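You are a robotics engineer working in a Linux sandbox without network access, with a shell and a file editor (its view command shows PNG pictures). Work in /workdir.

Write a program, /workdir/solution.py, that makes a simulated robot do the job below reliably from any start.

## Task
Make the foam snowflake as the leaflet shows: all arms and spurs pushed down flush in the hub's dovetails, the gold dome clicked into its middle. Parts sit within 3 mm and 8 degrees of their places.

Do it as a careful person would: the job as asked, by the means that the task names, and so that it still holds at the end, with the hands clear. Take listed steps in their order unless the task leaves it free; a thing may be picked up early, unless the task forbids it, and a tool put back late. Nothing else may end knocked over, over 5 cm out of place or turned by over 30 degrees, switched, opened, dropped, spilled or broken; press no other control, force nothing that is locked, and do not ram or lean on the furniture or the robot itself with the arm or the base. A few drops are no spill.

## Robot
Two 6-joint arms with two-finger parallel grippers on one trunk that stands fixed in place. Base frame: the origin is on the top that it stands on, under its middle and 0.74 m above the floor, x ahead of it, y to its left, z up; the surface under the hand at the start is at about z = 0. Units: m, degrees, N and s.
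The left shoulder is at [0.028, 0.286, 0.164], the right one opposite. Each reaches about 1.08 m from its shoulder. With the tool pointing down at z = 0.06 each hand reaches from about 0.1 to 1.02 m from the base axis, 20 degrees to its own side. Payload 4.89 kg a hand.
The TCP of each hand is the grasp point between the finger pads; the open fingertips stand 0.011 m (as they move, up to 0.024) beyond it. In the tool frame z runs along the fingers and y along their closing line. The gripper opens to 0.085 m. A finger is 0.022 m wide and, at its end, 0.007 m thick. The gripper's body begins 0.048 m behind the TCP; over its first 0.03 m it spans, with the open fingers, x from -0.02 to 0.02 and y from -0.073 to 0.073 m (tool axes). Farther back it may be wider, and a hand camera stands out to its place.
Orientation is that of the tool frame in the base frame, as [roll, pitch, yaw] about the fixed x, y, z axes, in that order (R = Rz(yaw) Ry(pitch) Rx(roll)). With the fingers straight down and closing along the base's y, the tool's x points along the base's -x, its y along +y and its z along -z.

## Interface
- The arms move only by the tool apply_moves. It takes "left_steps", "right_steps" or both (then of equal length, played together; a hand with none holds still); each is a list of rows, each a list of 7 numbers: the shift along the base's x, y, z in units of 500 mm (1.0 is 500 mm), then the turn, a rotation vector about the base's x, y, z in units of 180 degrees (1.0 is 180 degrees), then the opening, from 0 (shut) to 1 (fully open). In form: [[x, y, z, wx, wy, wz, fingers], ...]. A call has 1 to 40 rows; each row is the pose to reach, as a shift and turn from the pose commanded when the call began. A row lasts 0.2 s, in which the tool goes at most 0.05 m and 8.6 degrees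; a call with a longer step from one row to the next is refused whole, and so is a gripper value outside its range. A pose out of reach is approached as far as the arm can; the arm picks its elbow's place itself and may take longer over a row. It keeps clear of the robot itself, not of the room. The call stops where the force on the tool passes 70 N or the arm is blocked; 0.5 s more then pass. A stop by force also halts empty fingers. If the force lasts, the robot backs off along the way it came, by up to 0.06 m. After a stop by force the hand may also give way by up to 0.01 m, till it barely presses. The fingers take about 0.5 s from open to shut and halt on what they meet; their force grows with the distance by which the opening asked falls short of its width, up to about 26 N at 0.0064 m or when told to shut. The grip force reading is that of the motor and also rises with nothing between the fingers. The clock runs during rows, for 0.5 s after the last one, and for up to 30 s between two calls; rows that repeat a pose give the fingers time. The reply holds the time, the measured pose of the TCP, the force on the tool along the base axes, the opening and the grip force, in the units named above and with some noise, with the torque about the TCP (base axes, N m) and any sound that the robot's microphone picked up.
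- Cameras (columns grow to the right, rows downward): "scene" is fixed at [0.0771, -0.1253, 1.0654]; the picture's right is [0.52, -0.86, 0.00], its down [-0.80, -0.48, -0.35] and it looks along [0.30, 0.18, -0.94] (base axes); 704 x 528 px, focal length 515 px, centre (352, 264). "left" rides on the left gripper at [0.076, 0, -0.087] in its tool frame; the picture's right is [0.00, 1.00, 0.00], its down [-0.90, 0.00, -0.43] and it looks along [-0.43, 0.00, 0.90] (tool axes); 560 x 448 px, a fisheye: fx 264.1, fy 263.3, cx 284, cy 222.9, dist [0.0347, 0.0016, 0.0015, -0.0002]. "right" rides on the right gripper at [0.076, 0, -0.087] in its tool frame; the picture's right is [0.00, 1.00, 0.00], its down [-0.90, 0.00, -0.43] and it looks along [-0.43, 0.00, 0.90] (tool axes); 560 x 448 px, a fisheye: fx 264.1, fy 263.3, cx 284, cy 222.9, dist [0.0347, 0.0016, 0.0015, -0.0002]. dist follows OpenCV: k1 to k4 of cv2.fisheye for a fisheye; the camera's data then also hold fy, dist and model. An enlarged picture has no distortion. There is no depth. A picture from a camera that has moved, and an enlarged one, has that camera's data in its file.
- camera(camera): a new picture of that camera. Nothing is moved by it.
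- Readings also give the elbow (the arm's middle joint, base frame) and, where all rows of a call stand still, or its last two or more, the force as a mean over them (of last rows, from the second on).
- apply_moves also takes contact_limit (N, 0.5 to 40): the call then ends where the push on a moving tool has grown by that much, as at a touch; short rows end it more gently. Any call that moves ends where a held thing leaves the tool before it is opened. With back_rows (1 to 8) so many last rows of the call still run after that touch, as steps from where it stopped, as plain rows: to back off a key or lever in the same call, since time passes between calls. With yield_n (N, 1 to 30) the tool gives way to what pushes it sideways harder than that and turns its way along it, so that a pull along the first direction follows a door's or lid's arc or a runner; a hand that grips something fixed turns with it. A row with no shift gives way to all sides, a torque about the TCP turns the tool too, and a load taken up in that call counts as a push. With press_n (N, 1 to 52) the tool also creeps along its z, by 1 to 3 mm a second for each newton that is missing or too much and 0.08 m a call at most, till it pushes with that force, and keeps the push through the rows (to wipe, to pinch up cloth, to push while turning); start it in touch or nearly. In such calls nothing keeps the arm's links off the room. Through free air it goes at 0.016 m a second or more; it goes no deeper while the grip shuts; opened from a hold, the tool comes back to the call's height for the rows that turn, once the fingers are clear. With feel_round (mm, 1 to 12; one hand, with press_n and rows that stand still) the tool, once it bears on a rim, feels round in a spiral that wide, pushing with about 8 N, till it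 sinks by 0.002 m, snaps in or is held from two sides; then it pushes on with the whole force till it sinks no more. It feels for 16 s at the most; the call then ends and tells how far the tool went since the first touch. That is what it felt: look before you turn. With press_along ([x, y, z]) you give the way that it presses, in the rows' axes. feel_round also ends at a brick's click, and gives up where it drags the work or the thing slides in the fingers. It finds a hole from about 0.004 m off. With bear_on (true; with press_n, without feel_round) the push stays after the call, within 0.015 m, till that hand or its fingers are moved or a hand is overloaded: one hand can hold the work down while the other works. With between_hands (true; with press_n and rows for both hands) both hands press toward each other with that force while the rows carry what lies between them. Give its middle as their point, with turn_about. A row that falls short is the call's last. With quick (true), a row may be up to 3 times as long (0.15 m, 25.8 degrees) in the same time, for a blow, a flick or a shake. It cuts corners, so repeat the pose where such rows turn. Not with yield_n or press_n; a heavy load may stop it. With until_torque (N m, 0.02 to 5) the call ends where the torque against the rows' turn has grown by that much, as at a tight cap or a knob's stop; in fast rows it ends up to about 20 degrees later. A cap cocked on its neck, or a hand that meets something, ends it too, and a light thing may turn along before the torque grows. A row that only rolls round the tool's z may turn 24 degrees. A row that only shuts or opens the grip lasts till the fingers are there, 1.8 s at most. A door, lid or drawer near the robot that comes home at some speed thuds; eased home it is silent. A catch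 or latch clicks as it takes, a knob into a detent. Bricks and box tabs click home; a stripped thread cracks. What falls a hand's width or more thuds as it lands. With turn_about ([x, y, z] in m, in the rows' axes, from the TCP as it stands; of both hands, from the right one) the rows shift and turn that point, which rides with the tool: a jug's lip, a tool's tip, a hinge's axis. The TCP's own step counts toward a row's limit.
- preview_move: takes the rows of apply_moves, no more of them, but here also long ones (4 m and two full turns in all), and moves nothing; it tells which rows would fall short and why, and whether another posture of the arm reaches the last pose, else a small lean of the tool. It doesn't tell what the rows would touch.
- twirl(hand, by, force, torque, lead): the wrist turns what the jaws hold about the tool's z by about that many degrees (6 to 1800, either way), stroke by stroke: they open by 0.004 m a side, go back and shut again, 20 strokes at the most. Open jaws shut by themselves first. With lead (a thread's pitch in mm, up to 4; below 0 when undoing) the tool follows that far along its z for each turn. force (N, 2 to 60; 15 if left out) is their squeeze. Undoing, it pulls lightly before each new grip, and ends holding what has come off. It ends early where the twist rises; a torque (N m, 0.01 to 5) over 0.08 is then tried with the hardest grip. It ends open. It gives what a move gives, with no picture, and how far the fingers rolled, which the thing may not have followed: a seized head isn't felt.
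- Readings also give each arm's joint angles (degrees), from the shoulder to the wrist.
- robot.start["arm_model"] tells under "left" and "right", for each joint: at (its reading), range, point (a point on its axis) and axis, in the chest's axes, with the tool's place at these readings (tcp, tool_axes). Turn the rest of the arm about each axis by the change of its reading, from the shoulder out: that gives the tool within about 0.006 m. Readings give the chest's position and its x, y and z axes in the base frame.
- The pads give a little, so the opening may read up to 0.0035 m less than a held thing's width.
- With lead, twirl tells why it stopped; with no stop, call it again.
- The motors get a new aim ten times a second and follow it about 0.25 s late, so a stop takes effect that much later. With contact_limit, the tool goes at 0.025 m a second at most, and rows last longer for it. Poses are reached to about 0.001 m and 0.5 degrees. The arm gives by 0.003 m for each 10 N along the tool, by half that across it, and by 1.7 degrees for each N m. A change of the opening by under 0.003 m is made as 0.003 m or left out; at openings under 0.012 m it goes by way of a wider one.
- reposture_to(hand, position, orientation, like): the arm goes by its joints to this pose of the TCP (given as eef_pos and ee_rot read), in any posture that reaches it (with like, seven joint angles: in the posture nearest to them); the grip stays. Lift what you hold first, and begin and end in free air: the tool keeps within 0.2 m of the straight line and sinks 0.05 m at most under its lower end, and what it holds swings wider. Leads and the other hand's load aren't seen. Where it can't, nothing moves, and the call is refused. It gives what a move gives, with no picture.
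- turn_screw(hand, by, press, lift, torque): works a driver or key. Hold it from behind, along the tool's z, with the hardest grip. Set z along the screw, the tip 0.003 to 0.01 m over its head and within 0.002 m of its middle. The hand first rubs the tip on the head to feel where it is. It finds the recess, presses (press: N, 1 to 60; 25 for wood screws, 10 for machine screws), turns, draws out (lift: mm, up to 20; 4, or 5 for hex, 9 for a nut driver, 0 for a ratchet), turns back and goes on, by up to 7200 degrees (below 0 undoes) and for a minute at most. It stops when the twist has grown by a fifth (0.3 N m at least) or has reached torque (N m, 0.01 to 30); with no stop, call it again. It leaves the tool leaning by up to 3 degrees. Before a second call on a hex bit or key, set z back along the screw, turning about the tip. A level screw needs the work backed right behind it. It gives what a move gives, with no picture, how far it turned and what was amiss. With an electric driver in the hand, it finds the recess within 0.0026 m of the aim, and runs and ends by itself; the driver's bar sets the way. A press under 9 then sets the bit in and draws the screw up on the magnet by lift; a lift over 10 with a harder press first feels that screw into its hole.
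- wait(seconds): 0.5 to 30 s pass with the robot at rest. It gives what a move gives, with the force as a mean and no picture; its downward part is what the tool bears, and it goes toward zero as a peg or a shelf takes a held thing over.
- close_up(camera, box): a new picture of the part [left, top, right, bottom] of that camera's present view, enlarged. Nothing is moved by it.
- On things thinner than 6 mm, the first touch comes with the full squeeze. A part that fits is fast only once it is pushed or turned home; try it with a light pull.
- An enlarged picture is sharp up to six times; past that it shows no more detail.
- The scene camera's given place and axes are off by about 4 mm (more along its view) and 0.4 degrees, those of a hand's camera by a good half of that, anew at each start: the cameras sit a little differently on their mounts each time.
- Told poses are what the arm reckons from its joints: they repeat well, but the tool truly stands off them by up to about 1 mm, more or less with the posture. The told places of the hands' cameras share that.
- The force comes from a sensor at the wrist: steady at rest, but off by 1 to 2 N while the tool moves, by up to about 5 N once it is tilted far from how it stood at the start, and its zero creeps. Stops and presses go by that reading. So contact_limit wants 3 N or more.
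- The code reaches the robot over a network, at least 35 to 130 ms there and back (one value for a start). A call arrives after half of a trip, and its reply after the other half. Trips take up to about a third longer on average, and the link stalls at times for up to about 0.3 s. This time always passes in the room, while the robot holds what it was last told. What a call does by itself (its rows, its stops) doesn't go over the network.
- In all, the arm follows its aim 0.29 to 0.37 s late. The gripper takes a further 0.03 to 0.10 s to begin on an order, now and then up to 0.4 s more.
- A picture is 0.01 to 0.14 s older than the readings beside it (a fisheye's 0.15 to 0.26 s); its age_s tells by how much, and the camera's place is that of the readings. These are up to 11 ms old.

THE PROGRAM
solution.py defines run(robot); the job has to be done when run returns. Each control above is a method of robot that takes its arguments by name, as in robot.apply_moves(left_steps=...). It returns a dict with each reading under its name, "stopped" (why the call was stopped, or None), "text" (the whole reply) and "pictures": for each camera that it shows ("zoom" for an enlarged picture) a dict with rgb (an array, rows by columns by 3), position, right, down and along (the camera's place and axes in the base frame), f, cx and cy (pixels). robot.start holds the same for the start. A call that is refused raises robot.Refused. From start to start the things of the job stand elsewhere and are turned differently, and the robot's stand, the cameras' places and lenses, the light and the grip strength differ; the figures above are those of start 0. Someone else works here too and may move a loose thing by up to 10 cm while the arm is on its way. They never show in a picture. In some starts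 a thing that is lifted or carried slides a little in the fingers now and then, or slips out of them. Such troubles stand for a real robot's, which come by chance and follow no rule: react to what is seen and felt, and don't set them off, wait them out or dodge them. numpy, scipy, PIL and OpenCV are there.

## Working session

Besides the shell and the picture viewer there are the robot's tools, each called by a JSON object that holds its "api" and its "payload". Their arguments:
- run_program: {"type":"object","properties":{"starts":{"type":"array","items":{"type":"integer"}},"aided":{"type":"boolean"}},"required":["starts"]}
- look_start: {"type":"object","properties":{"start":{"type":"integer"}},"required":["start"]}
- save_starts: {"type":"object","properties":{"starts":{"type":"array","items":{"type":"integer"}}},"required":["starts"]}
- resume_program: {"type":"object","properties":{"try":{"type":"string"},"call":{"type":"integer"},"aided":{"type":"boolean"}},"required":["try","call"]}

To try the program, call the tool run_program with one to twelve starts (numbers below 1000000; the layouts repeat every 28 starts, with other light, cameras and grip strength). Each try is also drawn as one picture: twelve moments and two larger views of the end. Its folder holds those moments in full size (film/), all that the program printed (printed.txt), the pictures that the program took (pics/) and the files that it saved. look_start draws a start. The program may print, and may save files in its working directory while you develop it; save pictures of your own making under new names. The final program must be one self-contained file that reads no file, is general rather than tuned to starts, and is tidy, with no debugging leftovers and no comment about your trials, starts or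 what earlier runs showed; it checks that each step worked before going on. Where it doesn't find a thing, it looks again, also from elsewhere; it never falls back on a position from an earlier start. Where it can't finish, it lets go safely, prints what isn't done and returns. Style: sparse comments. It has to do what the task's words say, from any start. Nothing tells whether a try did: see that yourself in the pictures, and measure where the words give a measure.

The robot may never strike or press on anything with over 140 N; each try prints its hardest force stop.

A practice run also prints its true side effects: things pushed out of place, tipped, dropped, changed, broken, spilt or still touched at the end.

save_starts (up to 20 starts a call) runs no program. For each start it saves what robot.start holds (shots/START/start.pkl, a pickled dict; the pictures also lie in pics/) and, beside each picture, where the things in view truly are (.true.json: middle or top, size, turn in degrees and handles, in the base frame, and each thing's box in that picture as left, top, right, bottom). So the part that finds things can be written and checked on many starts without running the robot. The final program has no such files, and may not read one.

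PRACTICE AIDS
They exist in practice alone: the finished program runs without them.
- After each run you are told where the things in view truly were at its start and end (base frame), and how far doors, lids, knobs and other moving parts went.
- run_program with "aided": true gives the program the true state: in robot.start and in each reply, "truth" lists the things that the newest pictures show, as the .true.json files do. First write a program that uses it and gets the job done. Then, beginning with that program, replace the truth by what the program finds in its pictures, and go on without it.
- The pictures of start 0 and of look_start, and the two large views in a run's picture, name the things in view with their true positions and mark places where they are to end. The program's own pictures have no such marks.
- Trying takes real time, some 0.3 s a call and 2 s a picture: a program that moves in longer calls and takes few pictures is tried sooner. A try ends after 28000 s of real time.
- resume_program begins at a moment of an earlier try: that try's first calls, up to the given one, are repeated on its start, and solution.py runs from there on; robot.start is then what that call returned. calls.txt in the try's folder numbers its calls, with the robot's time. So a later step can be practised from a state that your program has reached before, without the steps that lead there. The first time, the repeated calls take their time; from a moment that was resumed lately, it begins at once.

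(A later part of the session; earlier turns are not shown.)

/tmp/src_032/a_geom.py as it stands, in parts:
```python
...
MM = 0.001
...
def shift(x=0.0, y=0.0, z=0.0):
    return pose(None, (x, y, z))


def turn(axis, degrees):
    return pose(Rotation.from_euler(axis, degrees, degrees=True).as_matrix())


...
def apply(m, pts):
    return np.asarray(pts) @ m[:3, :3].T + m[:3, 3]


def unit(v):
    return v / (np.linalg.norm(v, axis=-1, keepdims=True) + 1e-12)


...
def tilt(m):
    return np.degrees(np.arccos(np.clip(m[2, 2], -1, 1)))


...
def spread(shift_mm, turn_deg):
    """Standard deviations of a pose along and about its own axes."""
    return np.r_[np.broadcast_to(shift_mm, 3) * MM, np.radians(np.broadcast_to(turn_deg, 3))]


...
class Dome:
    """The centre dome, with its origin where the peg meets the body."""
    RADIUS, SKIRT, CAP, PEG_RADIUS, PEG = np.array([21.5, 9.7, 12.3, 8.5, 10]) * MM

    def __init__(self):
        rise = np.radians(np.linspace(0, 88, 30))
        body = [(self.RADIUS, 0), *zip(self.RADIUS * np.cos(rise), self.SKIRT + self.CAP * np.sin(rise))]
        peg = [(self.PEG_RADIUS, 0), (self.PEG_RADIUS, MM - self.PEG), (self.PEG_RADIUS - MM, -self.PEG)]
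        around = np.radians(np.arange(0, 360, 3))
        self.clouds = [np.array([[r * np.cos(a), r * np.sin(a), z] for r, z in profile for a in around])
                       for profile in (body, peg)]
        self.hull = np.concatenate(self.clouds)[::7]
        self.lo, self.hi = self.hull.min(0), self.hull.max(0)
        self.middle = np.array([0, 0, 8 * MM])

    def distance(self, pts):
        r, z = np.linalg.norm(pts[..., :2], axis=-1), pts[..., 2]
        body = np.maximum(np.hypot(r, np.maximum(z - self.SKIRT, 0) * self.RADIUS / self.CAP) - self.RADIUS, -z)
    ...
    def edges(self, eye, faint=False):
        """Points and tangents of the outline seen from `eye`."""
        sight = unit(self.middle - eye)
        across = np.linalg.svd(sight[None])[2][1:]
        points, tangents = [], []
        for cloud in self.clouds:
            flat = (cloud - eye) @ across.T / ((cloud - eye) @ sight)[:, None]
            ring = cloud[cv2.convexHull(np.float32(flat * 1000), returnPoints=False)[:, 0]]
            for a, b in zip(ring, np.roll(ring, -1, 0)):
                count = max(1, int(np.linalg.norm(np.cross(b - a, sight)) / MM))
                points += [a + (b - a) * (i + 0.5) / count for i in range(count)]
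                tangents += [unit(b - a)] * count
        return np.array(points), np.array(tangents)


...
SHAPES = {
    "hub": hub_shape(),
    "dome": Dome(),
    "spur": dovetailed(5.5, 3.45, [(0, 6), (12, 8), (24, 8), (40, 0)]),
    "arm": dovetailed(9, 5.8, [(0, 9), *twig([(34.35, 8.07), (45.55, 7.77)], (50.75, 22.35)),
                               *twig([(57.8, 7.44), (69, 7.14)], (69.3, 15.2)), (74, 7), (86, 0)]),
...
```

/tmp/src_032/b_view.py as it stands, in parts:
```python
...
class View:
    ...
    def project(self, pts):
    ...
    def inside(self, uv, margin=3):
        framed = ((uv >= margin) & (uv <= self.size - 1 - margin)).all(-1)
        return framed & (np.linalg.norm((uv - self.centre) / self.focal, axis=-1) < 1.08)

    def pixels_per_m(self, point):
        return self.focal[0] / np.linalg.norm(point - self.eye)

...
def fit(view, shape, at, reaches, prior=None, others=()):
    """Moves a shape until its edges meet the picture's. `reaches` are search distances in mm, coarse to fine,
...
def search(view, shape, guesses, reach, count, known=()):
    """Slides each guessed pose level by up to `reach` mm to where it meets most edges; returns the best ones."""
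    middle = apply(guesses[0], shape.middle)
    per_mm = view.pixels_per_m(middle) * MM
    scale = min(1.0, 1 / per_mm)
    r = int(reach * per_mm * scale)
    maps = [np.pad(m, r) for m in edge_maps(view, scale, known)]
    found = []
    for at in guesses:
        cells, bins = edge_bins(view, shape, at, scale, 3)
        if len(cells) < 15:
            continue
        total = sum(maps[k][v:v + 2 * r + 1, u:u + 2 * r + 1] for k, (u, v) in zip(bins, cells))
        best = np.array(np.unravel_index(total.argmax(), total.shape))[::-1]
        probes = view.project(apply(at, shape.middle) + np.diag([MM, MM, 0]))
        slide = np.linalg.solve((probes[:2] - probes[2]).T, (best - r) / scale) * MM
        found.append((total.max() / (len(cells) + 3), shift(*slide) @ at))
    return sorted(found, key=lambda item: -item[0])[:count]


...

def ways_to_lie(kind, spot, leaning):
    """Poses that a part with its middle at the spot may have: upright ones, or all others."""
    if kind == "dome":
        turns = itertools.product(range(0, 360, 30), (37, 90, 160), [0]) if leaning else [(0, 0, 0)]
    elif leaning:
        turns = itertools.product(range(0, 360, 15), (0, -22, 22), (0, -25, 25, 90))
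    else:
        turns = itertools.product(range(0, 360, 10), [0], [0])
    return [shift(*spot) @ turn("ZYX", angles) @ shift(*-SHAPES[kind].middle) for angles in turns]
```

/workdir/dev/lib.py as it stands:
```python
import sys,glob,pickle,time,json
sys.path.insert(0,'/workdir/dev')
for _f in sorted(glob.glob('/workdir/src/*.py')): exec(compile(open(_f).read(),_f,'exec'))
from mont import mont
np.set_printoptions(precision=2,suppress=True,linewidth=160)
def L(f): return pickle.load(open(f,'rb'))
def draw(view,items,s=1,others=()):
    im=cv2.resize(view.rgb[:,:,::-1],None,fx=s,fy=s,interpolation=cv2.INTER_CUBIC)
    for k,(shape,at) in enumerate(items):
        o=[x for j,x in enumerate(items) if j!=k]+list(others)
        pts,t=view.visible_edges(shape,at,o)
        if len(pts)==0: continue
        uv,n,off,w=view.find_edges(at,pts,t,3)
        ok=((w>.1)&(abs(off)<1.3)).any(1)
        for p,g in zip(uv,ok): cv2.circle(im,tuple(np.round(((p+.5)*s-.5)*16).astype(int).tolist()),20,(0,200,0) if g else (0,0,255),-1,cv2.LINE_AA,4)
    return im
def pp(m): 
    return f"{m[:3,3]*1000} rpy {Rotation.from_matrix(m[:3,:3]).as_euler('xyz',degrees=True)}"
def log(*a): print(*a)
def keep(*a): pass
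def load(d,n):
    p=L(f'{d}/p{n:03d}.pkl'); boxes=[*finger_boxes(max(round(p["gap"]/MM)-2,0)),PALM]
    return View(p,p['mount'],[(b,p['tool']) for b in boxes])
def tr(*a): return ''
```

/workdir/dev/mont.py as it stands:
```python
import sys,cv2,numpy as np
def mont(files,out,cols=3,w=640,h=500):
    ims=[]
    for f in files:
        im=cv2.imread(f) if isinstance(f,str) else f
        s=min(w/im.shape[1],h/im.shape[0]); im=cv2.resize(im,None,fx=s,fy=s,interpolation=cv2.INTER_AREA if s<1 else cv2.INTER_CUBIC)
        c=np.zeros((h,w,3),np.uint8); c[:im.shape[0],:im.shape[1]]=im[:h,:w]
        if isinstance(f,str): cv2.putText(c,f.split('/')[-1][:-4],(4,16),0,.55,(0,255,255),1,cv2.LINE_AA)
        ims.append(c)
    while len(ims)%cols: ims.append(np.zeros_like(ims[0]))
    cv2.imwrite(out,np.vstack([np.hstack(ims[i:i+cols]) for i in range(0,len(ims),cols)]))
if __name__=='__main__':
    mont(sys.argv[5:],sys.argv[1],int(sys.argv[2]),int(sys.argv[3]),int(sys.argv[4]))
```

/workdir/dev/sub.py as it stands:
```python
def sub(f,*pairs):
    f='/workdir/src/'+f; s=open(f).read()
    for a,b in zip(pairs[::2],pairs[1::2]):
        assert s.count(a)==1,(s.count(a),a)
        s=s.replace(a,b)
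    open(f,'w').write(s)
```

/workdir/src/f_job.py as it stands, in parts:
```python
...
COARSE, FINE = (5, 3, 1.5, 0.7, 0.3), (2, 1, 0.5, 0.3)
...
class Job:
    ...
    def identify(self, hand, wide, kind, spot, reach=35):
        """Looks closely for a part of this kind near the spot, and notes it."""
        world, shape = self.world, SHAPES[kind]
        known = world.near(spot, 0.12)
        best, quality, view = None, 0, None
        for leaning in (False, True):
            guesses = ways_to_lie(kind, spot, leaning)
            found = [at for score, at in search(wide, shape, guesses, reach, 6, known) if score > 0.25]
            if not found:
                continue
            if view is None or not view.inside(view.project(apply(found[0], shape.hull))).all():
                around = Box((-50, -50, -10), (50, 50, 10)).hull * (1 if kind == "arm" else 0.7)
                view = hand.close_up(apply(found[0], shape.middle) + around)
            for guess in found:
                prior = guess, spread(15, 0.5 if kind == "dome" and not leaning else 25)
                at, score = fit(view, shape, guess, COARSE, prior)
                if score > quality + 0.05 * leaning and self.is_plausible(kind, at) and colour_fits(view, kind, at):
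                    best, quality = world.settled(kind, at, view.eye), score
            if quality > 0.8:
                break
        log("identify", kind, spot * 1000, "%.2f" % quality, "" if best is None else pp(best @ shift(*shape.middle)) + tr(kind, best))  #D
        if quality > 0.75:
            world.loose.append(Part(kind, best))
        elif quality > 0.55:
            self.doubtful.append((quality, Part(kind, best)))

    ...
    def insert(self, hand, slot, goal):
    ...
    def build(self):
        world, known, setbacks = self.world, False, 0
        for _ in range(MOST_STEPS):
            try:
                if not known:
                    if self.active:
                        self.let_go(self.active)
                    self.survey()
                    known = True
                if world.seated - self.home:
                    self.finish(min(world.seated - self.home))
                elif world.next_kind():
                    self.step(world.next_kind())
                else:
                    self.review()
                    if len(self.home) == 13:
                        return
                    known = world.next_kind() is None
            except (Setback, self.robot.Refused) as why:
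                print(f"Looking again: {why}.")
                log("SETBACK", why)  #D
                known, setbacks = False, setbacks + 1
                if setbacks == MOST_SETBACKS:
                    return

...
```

```bash
cd /workdir; n=$(grep -n "PLAN.*dome" runs/037_start356/log.txt | head -1 | cut -d: -f1); sed -n "$n,$((n+14))p" runs/037_start356/log.txt | sed -E 's/err \[[^]]*\]//' | cut -c1-190; grep -n "identify dome" runs/037_start356/log.txt | head -8 | cut -c1-200; echo; for d in runs/0[0-3]*; do [ -f $d/log.txt ] && awk -v d=$d '/PLAN/{k=$4} /SETBACK|prep/ && /left the tool|slipped/{print k}' $d/log.txt; done | sort | uniq -c; grep -l "PLAN.*dome" runs/0*/log.txt | wc -l
```

```text
 121 PLAN right dome [ 461.68 -220.68   30.  ] rpy [ 0.    0.   -0.01] slot None lean 8 roll 0 w 43 skew 0 [ 237.65 -328.83   23.  ] rpy [  0.     0.   -38.15]
 126    mv r [ 462.2 -209.4  114. ]  F [-0.4 -0.5 -0.5] gap 57.0 
 126    pic 53 r (560, 560)
 126    again dome [-1.99  1.03  2.92] rpy [0.05 0.06 0.  ] TRUE [ 461. -220.   29.] yaw -90 tilt 0 seen-true [-1.3   0.34  1.92] 0.89
 126    mv r [ 461.6 -212.9   83.7]  F [0.5 0.3 0.2] gap 57.0 
 129    mv r [ 461.  -217.    54.3]  F [0.2 0.2 0.7] gap 57.0 
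 130    mv r [ 461.2 -216.6   54.7]  F [0.1 0.3 3.2] gap 41.6 
 132    mv r [ 460.7 -211.9  103.8]  F [-0.1  0.5  0. ] gap 0.0 stopped in row 3 (right hand): the held thing left the tool; the commanded pose is now the
 132 prep stopped in row 3 (right hand): the held thing left the tool; the commanded pose is now the measured one
 133    mv r [ 460.7 -212.   106. ]  F [ 0.3  0.3 -0.2] gap 0.0 
 135    mv r [377.  -19.7 249.9]  F [0.3 0.1 0.2] gap 85.1 
 135    pic 54 r (448, 560)
 135    pic 55 r (560, 560)
 135    hub [326.56 -19.2   22.39] rpy [ 0.3  -0.02 -0.  ] TRUE [327. -20.  22.] yaw -90 tilt 0 seen-true [-0.44  0.8   0.39] 0.89
 135    seat 0 [ 0.03 -0.15  0.22] rpy [0.23 0.02 0.14]  0.32
73:  46 identify dome [ 456.22 -219.33   28.  ] 0.80 [ 461.68 -220.68   30.  ] rpy [ 0.    0.   -0.01]TRUE [ 461. -220.   29.] yaw -90 tilt 0 seen-true [ 0.68 -0.68 -1.  ]
202: 138 identify dome [ 479.71 -257.53   28.  ] 0.69 [ 472.32 -253.11   33.96] rpy [  27.91   83.08 -171.27]TRUE [ 482. -258.   28.] yaw 164 tilt 164 seen-true [-7.8   4.23  5.75]
207: 138 identify dome [ 479.71 -257.53   28.  ] 0.78 [ 473.25 -252.59   37.48] rpy [-0.08 13.72 93.09]TRUE [ 482. -258.   28.] yaw 164 tilt 164 seen-true [-8.72  4.94  7.54]
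298: 213 identify dome [ 481.47 -259.61   28.  ] 0.72 [ 475.25 -252.27   32.18] rpy [153.63  83.28 -72.15]TRUE [ 482. -258.   28.] yaw 164 tilt 164 seen-true [-5.36  4.31  4.39]
306: 213 identify dome [ 481.47 -259.61   28.  ] 0.72 [ 474.68 -251.56   32.84] rpy [-173.18   83.79  -38.94]TRUE [ 482. -258.   28.] yaw 164 tilt 164 seen-true [-5.93  5.01  5.05]
326: 238 identify dome [ 479.26 -257.43   28.  ] 0.84 [ 477.91 -256.31   28.15] rpy [-169.49   11.75  153.53]TRUE [ 482. -258.   28.] yaw 164 tilt 164 seen-true [-4.29  2.19  2.07]
718: 637 identify dome [ 477.91 -256.31   28.15] 1.00 [ 475.28 -261.5    34.6 ] rpy [   6.4    19.62 -154.76]TRUE [ 478. -262.   28.] yaw 159 tilt 161 seen-true [-2.02  0.59  4.73]
815: 696 identify dome [406.47 191.04  28.  ] 0.89 [402.6  184.94  30.99] rpy [ 172.35   17.51 -148.48]TRUE [406. 188.  28.] yaw -44 tilt 161 seen-true [-3.76 -3.6   4.88]

     21 arm
     20 dome
     26 spur
75
```

```bash
cd /workdir; for d in runs/0[0-3]*; do [ -f $d/log.txt ] && { f=$(grep -c -E "forced|_drop|DROP" $d/solution.py); awk -v d=$d -v f=$f '/PLAN/{k=$4; n=NR} /SETBACK|prep/ && /left the tool|slipped/{print (f>0?"F":"nat"), d, k, NR-n, $0}' $d/log.txt; }; done | cut -c1-120 | grep -v "^F" | awk '{print $2,$3,$4,$5,$7,$8,$9,$10,$11}' | column -c 200; echo; for d in runs/0[0-3]*; do [ -f $d/log.txt ] && [ $(grep -c -E "forced|_drop|DROP" $d/solution.py) = 0 ] && grep -c "PLAN.*dome" $d/log.txt; done | awk '$1>0{n++} END{print n}'
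```

```text
53bash: column: command not found
```

```bash
cd /workdir; for d in runs/0[0-3]*; do [ -f $d/log.txt ] && { f=$(grep -c -E "forced|_drop|DROP" $d/solution.py); awk -v d=$d -v f=$f '/PLAN/{k=$4; n=NR} /SETBACK|prep/ && /left the tool|slipped/{print (f>0?"F":"nat"), d, k, NR-n, $0}' $d/log.txt; }; done | cut -c1-120 | grep -v "^F" | awk '{print $2,$3,$4,$5,$7,$8,$9,$10}' | sed 's/runs.//'
```

```text
018_start55 arm 9 538 stopped in row 12
026_start221 arm 9 617 stopped in row 10
036_start323 arm 10 788 stopped in row 17
037_start338 dome 8 799 stopped in row 3
037_start348 dome 9 895 stopped in row 6
037_start356 dome 8 132 stopped in row 3
```

```bash
cd /workdir; cat > dev/t24.py <<'E'
from lib import *
import re
# all dome pictures with a true tilt, from the logs
def cases(runs):
    for d in runs:
        n=None
        for l in open(d+'/log.txt'):
            w=l.split()
            if len(w)>2 and w[1]=='pic': n=int(w[2])
            m=re.search(r'(identify|again) dome.*TRUE \[(.*?)\] yaw (\S+) tilt (\S+)',l)
            if m: yield d,n,np.array(m.group(2).split(),float)*MM,float(m.group(3)),float(m.group(4)),m.group(1)
if __name__=='__main__':
    C=list(cases(sorted(glob.glob('runs/0[23]*/'))if 0 else [d for d in sorted(glob.glob('runs/0[123]*')) if glob.glob(d+'/log.txt')]))
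    print(Counter(int(c[4]) for c in C))
    pickle.dump(C,open('/tmp/domes.pkl','wb'))
    U=[c for c in C if c[4]>120]; print(len(U))
    sel=[U[i] for i in np.linspace(0,len(U)-1,12).astype(int)]
    mont([load(c[0],c[1]).rgb[:,:,::-1] for c in sel],'/tmp/m.png',4,380,380)
E
python dev/t24.py
```

```text
Counter({0: 352, 161: 104, 34: 14, 164: 5, 39: 4})
109
```

View /tmp/m.png

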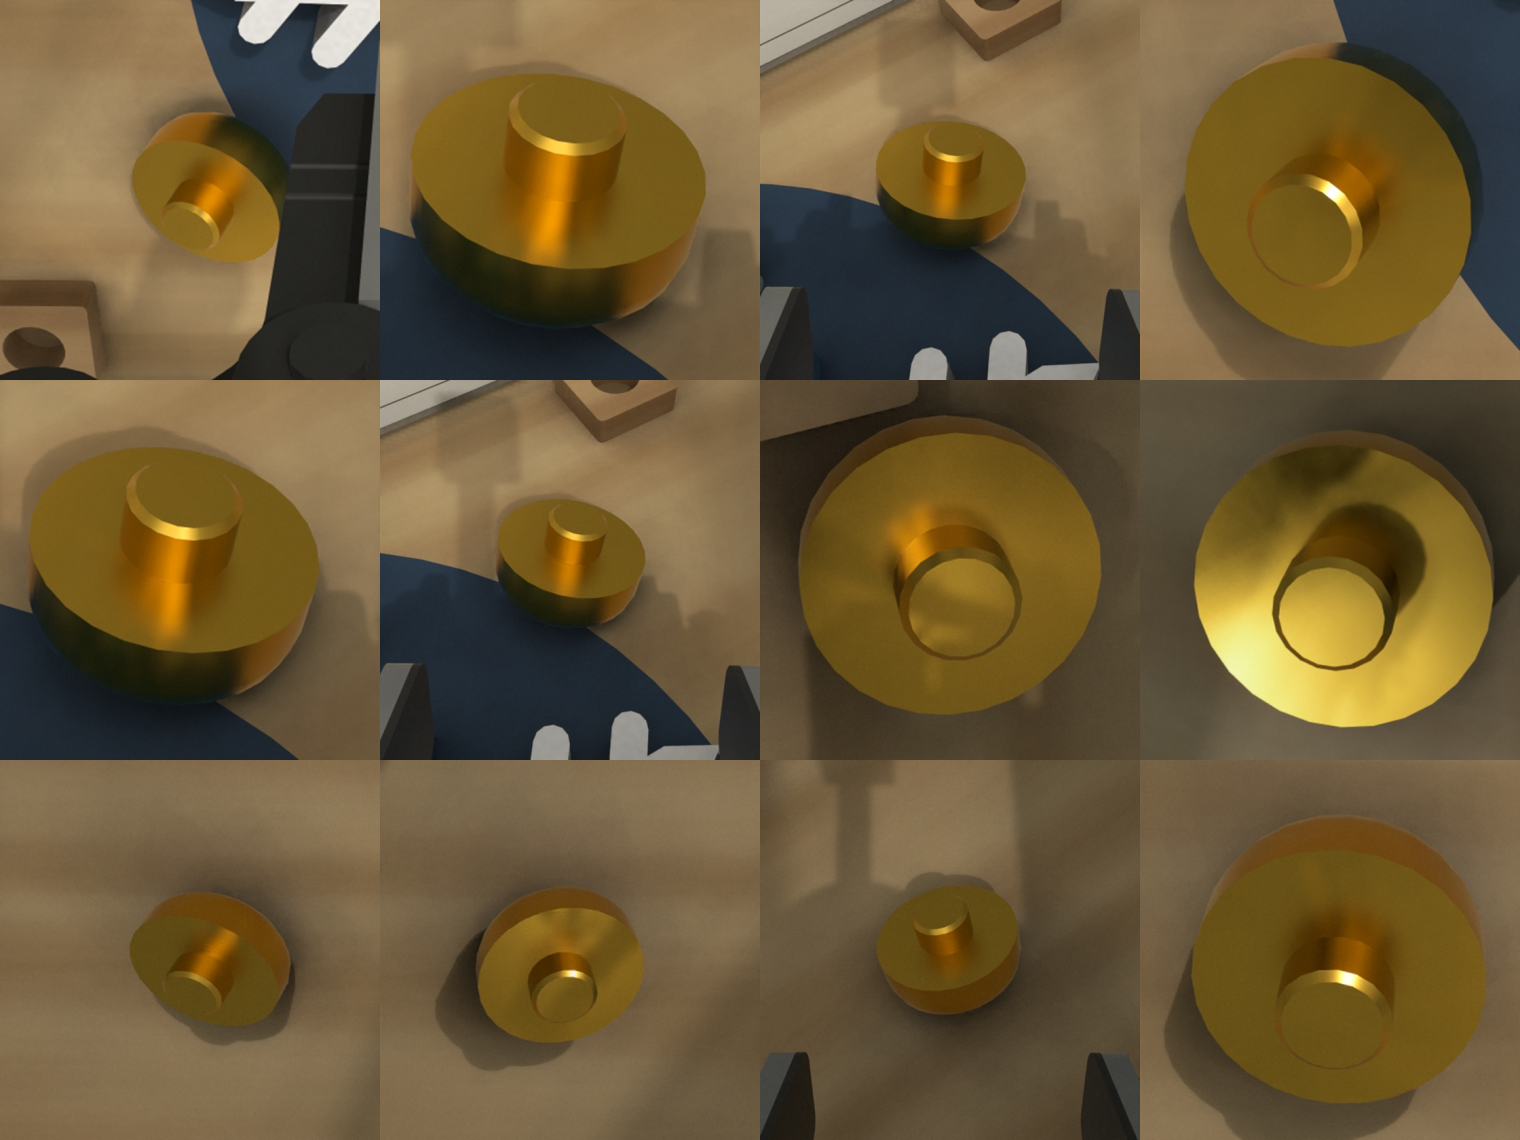

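```bash
cd /workdir; python - <<'E'
import sys; sys.path.insert(0,'dev')
from sub import sub
sub('a_geom.py','''        self.middle = np.array([0, 0, 8 * MM])
''','''        self.middle = np.array([0, 0, 8 * MM])
        rings = np.r_[self.clouds[0][:len(around)], self.clouds[1][-len(around):]]
        self.underside = rings, unit(np.cross([0, 0, 1], rings))
''','''        """Points and tangents of the outline seen from `eye`."""
        sight = unit(self.middle - eye)
''','''        """Points and tangents of the outline seen from `eye`; from below, those of the rim and the peg's end."""
        sight = unit(self.middle - eye)
        if sight[2] > 0.35:
            return self.underside
''')
sub('b_view.py','''def ways_to_lie(kind, spot, leaning):
    """Poses that a part with its middle at the spot may have: upright ones, or all others."""
    if kind == "dome":
        turns = itertools.product(range(0, 360, 30), (37, 90, 160), [0]) if leaning else [(0, 0, 0)]
    elif leaning:
        turns = itertools.product(range(0, 360, 15), (0, -22, 22), (0, -25, 25, 90))
    else:
        turns = itertools.product(range(0, 360, 10), [0], [0])
    return [shift(*spot) @ turn("ZYX", angles) @ shift(*-SHAPES[kind].middle) for angles in turns]
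''','''def ways_to_lie(kind, spot):
    """Poses that a part with its middle at the spot may have, in groups to be tried one after the other."""
    if kind == "dome":
        groups = [(30, [0], [Dome.OVERTURNED]), (360, [0], [0]), (30, [0], [Dome.LEANING, 90])]
    else:
        groups = [(10, [0], [0]), (15, [0, -22, 22], [0, -25, 25, 90])]
    for step, pitches, rolls in groups:
        yield [shift(*spot) @ turn("ZYX", angles) @ shift(*-SHAPES[kind].middle)
               for angles in itertools.product(range(0, 360, step), pitches, rolls)]
''')
sub('a_geom.py','''np.array([21.5, 9.7, 12.3, 8.5, 10]) * MM
''','''np.array([21.5, 9.7, 12.3, 8.5, 10]) * MM
    LEANING, OVERTURNED = 36, 161  # its tilt when it rests on rim and peg, and on its cap
''')
sub('f_job.py','''        for leaning in (False, True):
            guesses = ways_to_lie(kind, spot, leaning)
            found''','''        for rank, guesses in enumerate(ways_to_lie(kind, spot)):
            found''',
'''spread(15, 0.5 if kind == "dome" and not leaning else 25)''','''spread(15, 0.5 if kind == "dome" and tilt(guess) < 3 else 25)''',
'''quality + 0.05 * leaning and''','''quality + 0.05 * (rank > 0) and''')
E
cat > dev/t25.py <<'E'
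from lib import *
C=pickle.load(open('/tmp/domes.pkl','rb')); S=SHAPES['dome']
C=list({(c[0],c[1]):c for c in C}.values())
sel=[c for c in C if c[4]>120][::2]+[c for c in C if 20<c[4]<120]+[c for c in C if c[4]<20][::4]
part=int(sys.argv[1]); R=[]
for d,n,p,yaw,tl,what in sel[part::2]:
    v=load(d,n)
    if not v.inside(v.project(p)): continue
    out=[]
    for g in ways_to_lie('dome',p+[.002,-.002,0]):
        f=[a for s,a in search(v,S,g,12,6)]
        r=[fit(v,S,a,COARSE,(a,spread(15,.5 if tilt(a)<3 else 25))) for a in f]
        at,q=max(r,key=lambda r:r[1],default=(np.eye(4),0)); out.append((q,tilt(at),np.linalg.norm(apply(at,[0,0,.006])-p)*1000))
    R.append((tl,d,n,out))
pickle.dump(R,open(f'/tmp/r{part}.pkl','wb'))
E
cat > dev/t26.py <<'E'
import pickle,numpy as np
np.set_printoptions(precision=2,suppress=True,linewidth=200)
R=pickle.load(open('/tmp/r0.pkl','rb'))+pickle.load(open('/tmp/r1.pkl','rb'))
for nm,lo,hi in(('over',120,181),('lean',20,120),('up',-1,20)):
    A=np.array([r[3] for r in R if lo<r[0]<hi]); print(nm,len(A))
    for k,g in enumerate(('over','up','lean')): print('  ',g,'q',np.percentile(A[:,k,0],[0,10,50,90,100]),'tilt',np.percentile(A[:,k,1],[0,10,50,90,100]),'err',np.percentile(A[:,k,2],[50,90,100]))
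print([(r[1][5:],r[2],np.round(np.array(r[3])[:,0],2).tolist()) for r in R if r[0]>120 and r[3][0][0]<.8])
E
export OMP_NUM_THREADS=1; python dev/t25.py 0 & python dev/t25.py 1; wait; python dev/t26.py
```

```text
Traceback (most recent call last):
  File "/workdir/dev/t25.py", line 11, in <module>
    f=[a for s,a in search(v,S,g,12,6)]
                    ~~~~~~^^^^^^^^^^^^
  File "/workdir/src/b_view.py", line 158, in search
    total = sum(maps[k][v:v + 2 * r + 1, u:u + 2 * r + 1] for k, (u, v) in zip(bins, cells))
ValueError: operands could not be broadcast together with shapes (25,25) (24,25) 
Traceback (most recent call last):
  File "/workdir/dev/t25.py", line 11, in <module>
    f=[a for s,a in search(v,S,g,12,6)]
                    ~~~~~~^^^^^^^^^^^^
  File "/workdir/src/b_view.py", line 158, in search
    total = sum(maps[k][v:v + 2 * r + 1, u:u + 2 * r + 1] for k, (u, v) in zip(bins, cells))
ValueError: operands could not be broadcast together with shapes (24,25) (25,25) 
Traceback (most recent call last):
  File "/workdir/dev/t26.py", line 3, in <module>
    R=pickle.load(open('/tmp/r0.pkl','rb'))+pickle.load(open('/tmp/r1.pkl','rb'))
                  ~~~~^^^^^^^^^^^^^^^^^^^^
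FileNotFoundError: [Errno 2] No such file or directory: '/tmp/r0.pkl'
```

```bash
cd /workdir; python - <<'E'
import sys; sys.path.insert(0,'dev')
from sub import sub
sub('b_view.py','maps = [np.pad(m, r) for','maps = [np.pad(m, (r, r + 1)) for')
sub('f_job.py','''            except (Setback, self.robot.Refused) as why:
                print(f"Looking''','''            except (Setback, self.robot.Refused, ValueError) as why:
                print(f"Looking''')
E
export OMP_NUM_THREADS=1; python dev/t25.py 0 & python dev/t25.py 1; wait; python dev/t26.py
```

```text
over 55
   over q [0.29 0.45 0.73 0.8  0.84] tilt [158.27 160.87 161.1  164.63 176.19] err [ 3.51  7.22 13.28]
   up q [0.14 0.24 0.32 0.52 0.75] tilt [0.01 0.02 0.04 0.12 0.25] err [ 2.87 26.2  38.22]
   lean q [0.35 0.53 0.7  0.83 0.98] tilt [11.11 19.76 53.29 93.24 96.09] err [ 4.6  8.  12.5]
lean 18
   over q [0.25 0.3  0.38 0.5  0.6 ] tilt [136.29 137.37 156.29 163.56 169.9 ] err [ 9.58 14.21 17.74]
   up q [0.25 0.28 0.35 0.63 0.73] tilt [0.01 0.02 0.04 0.11 0.21] err [ 2.64  9.26 23.15]
   lean q [0.59 0.68 0.86 0.97 0.98] tilt [21.78 26.96 34.79 59.76 99.05] err [3.42 5.29 8.72]
up 87
   over q [0.   0.33 0.38 0.5  0.58] tilt [  0.   143.77 159.68 163.32 176.69] err [ 13.06  23.94 525.4 ]
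   up q [0.67 0.79 0.93 1.   1.  ] tilt [0.02 0.06 0.14 0.32 0.49] err [2.78 4.08 6.73]
   lean q [0.47 0.55 0.8  1.   1.  ] tilt [  0.12   0.45  14.53  87.93 107.62] err [ 4.13 15.08 25.41]
[('031_start138', 93, [0.78, 0.33, 0.83]), ('031_start138', 113, [0.75, 0.33, 0.82]), ('031_start138', 133, [0.69, 0.4, 0.84]), ('031_start138', 153, [0.7, 0.35, 0.8]), ('031_start138', 173, [0.73, 0.31, 0.82]), ('031_start138', 193, [0.7, 0.36, 0.79]), ('031_start138', 199, [0.77, 0.51, 0.7]), ('031_start138', 219, [0.78, 0.23, 0.7]), ('031_start138', 239, [0.76, 0.25, 0.66]), ('031_start138', 259, [0.75, 0.33, 0.72]), ('031_start138', 279, [0.75, 0.27, 0.69]), ('031_start138', 299, [0.75, 0.27, 0.67]), ('031_start138', 319, [0.79, 0.23, 0.7]), ('037_start356', 110, [0.58, 0.61, 0.72]), ('037_start356', 189, [0.73, 0.75, 0.98]), ('037_start356', 217, [0.68, 0.52, 0.69]), ('037_start356', 223, [0.72, 0.14, 0.65]), ('037_start356', 229, [0.75, 0.32, 0.72]), ('037_start356', 271, [0.68, 0.63, 0.84]), ('037_start356', 334, [0.29, 0.29, 0.48]), ('037_start356', 369, [0.69, 0.35, 0.74]), ('037_start356', 396, [0.63, 0.38, 0.35]), ('037_start356', 431, [0.69, 0.4, 0.75]), ('037_start356', 451, [0.69, 0.42, 0.67]), ('037_start356', 492, [0.37, 0.27, 0.69]), ('031_start138', 96, [0.74, 0.31, 0.72]), ('031_start138', 116, [0.74, 0.3, 0.71]), ('031_start138', 136, [0.76, 0.23, 0.66]), ('031_start138', 156, [0.76, 0.24, 0.66]), ('031_start138', 176, [0.74, 0.3, 0.68]), ('031_start138', 196, [0.72, 0.36, 0.63]), ('031_start138', 216, [0.74, 0.19, 0.56]), ('031_start138', 236, [0.7, 0.3, 0.78]), ('031_start138', 256, [0.72, 0.31, 0.8]), ('031_start138', 276, [0.73, 0.3, 0.83]), ('031_start138', 296, [0.68, 0.42, 0.79]), ('031_start138', 316, [0.72, 0.32, 0.8]), ('037_start356', 73, [0.78, 0.4, 0.76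]), ('037_start356', 191, [0.75, 0.24, 0.7]), ('037_start356', 220, [0.73, 0.39, 0.48]), ('037_start356', 226, [0.35, 0.3, 0.51]), ('037_start356', 254, [0.68, 0.66, 0.93]), ('037_start356', 296, [0.3, 0.28, 0.65]), ('037_start356', 331, [0.7, 0.4, 0.71]), ('037_start356', 372, [0.32, 0.3, 0.48]), ('037_start356', 393, [0.62, 0.25, 0.56]), ('037_start356', 434, [0.73, 0.53, 0.65]), ('037_start356', 454, [0.29, 0.33, 0.4]), ('037_start356', 489, [0.69, 0.39, 0.73])]
```

```bash
cd /workdir; cat > dev/t27.py <<'E'
from lib import *
C={(c[0][5:],c[1]):c for c in pickle.load(open('/tmp/domes.pkl','rb'))}; S=SHAPES['dome']; ims=[]
for k in [('031_start138',133),('031_start138',296),('037_start356',110),('037_start356',189),('037_start356',334),('037_start356',396),('037_start356',492),('037_start356',226),('037_start356',254),('037_start356',296),('037_start356',191),('031_start138',216)]:
    d,n,p,*_=C[k]; v=load(d,n); g=next(ways_to_lie('dome',p))
    r=[fit(v,S,a,COARSE,(a,spread(15,25))) for s,a in search(v,S,g,12,6)]
    at,q=max(r,key=lambda r:r[1]); print(k,'%.2f'%q,round(tilt(at)),apply(at,[0,0,.006])*1000-p*1000,C[k][-1])
    c=v.project(p); s=int(v.pixels_per_m(p)*.03); im=draw(v,[(S,at)],2 if s<150 else 1); z=2 if s<150 else 1
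    x,y=(c*z).astype(int); s*=z; ims.append(im[max(y-s,0):y+s,max(x-s,0):x+s])
mont(ims,'/tmp/m.png',4,380,380)
E
python dev/t27.py
```

```text
('031_start138', 133) 0.69 161 [-4.2  -0.16  5.91] identify
('031_start138', 296) 0.68 161 [-4.32 -0.44  5.83] identify
('037_start356', 110) 0.58 161 [-8.1   7.62  7.01] identify
('037_start356', 189) 0.72 159 [-1.44  0.19  3.08] identify
('037_start356', 334) 0.30 175 [-2.67  0.2   1.28] again
('037_start356', 396) 0.63 161 [-2.65  0.26  2.26] identify
('037_start356', 492) 0.29 175 [-2.84  0.19  1.73] again
('037_start356', 226) 0.36 164 [0.45 0.87 2.99] again
('037_start356', 254) 0.68 163 [-0.45 -0.47  2.38] again
('037_start356', 296) 0.30 175 [-2.89  0.16  1.04] again
('037_start356', 191) 0.75 161 [-2.02  2.18  2.19] again
('031_start138', 216) 0.74 161 [-0.38  0.45  2.49] again
```

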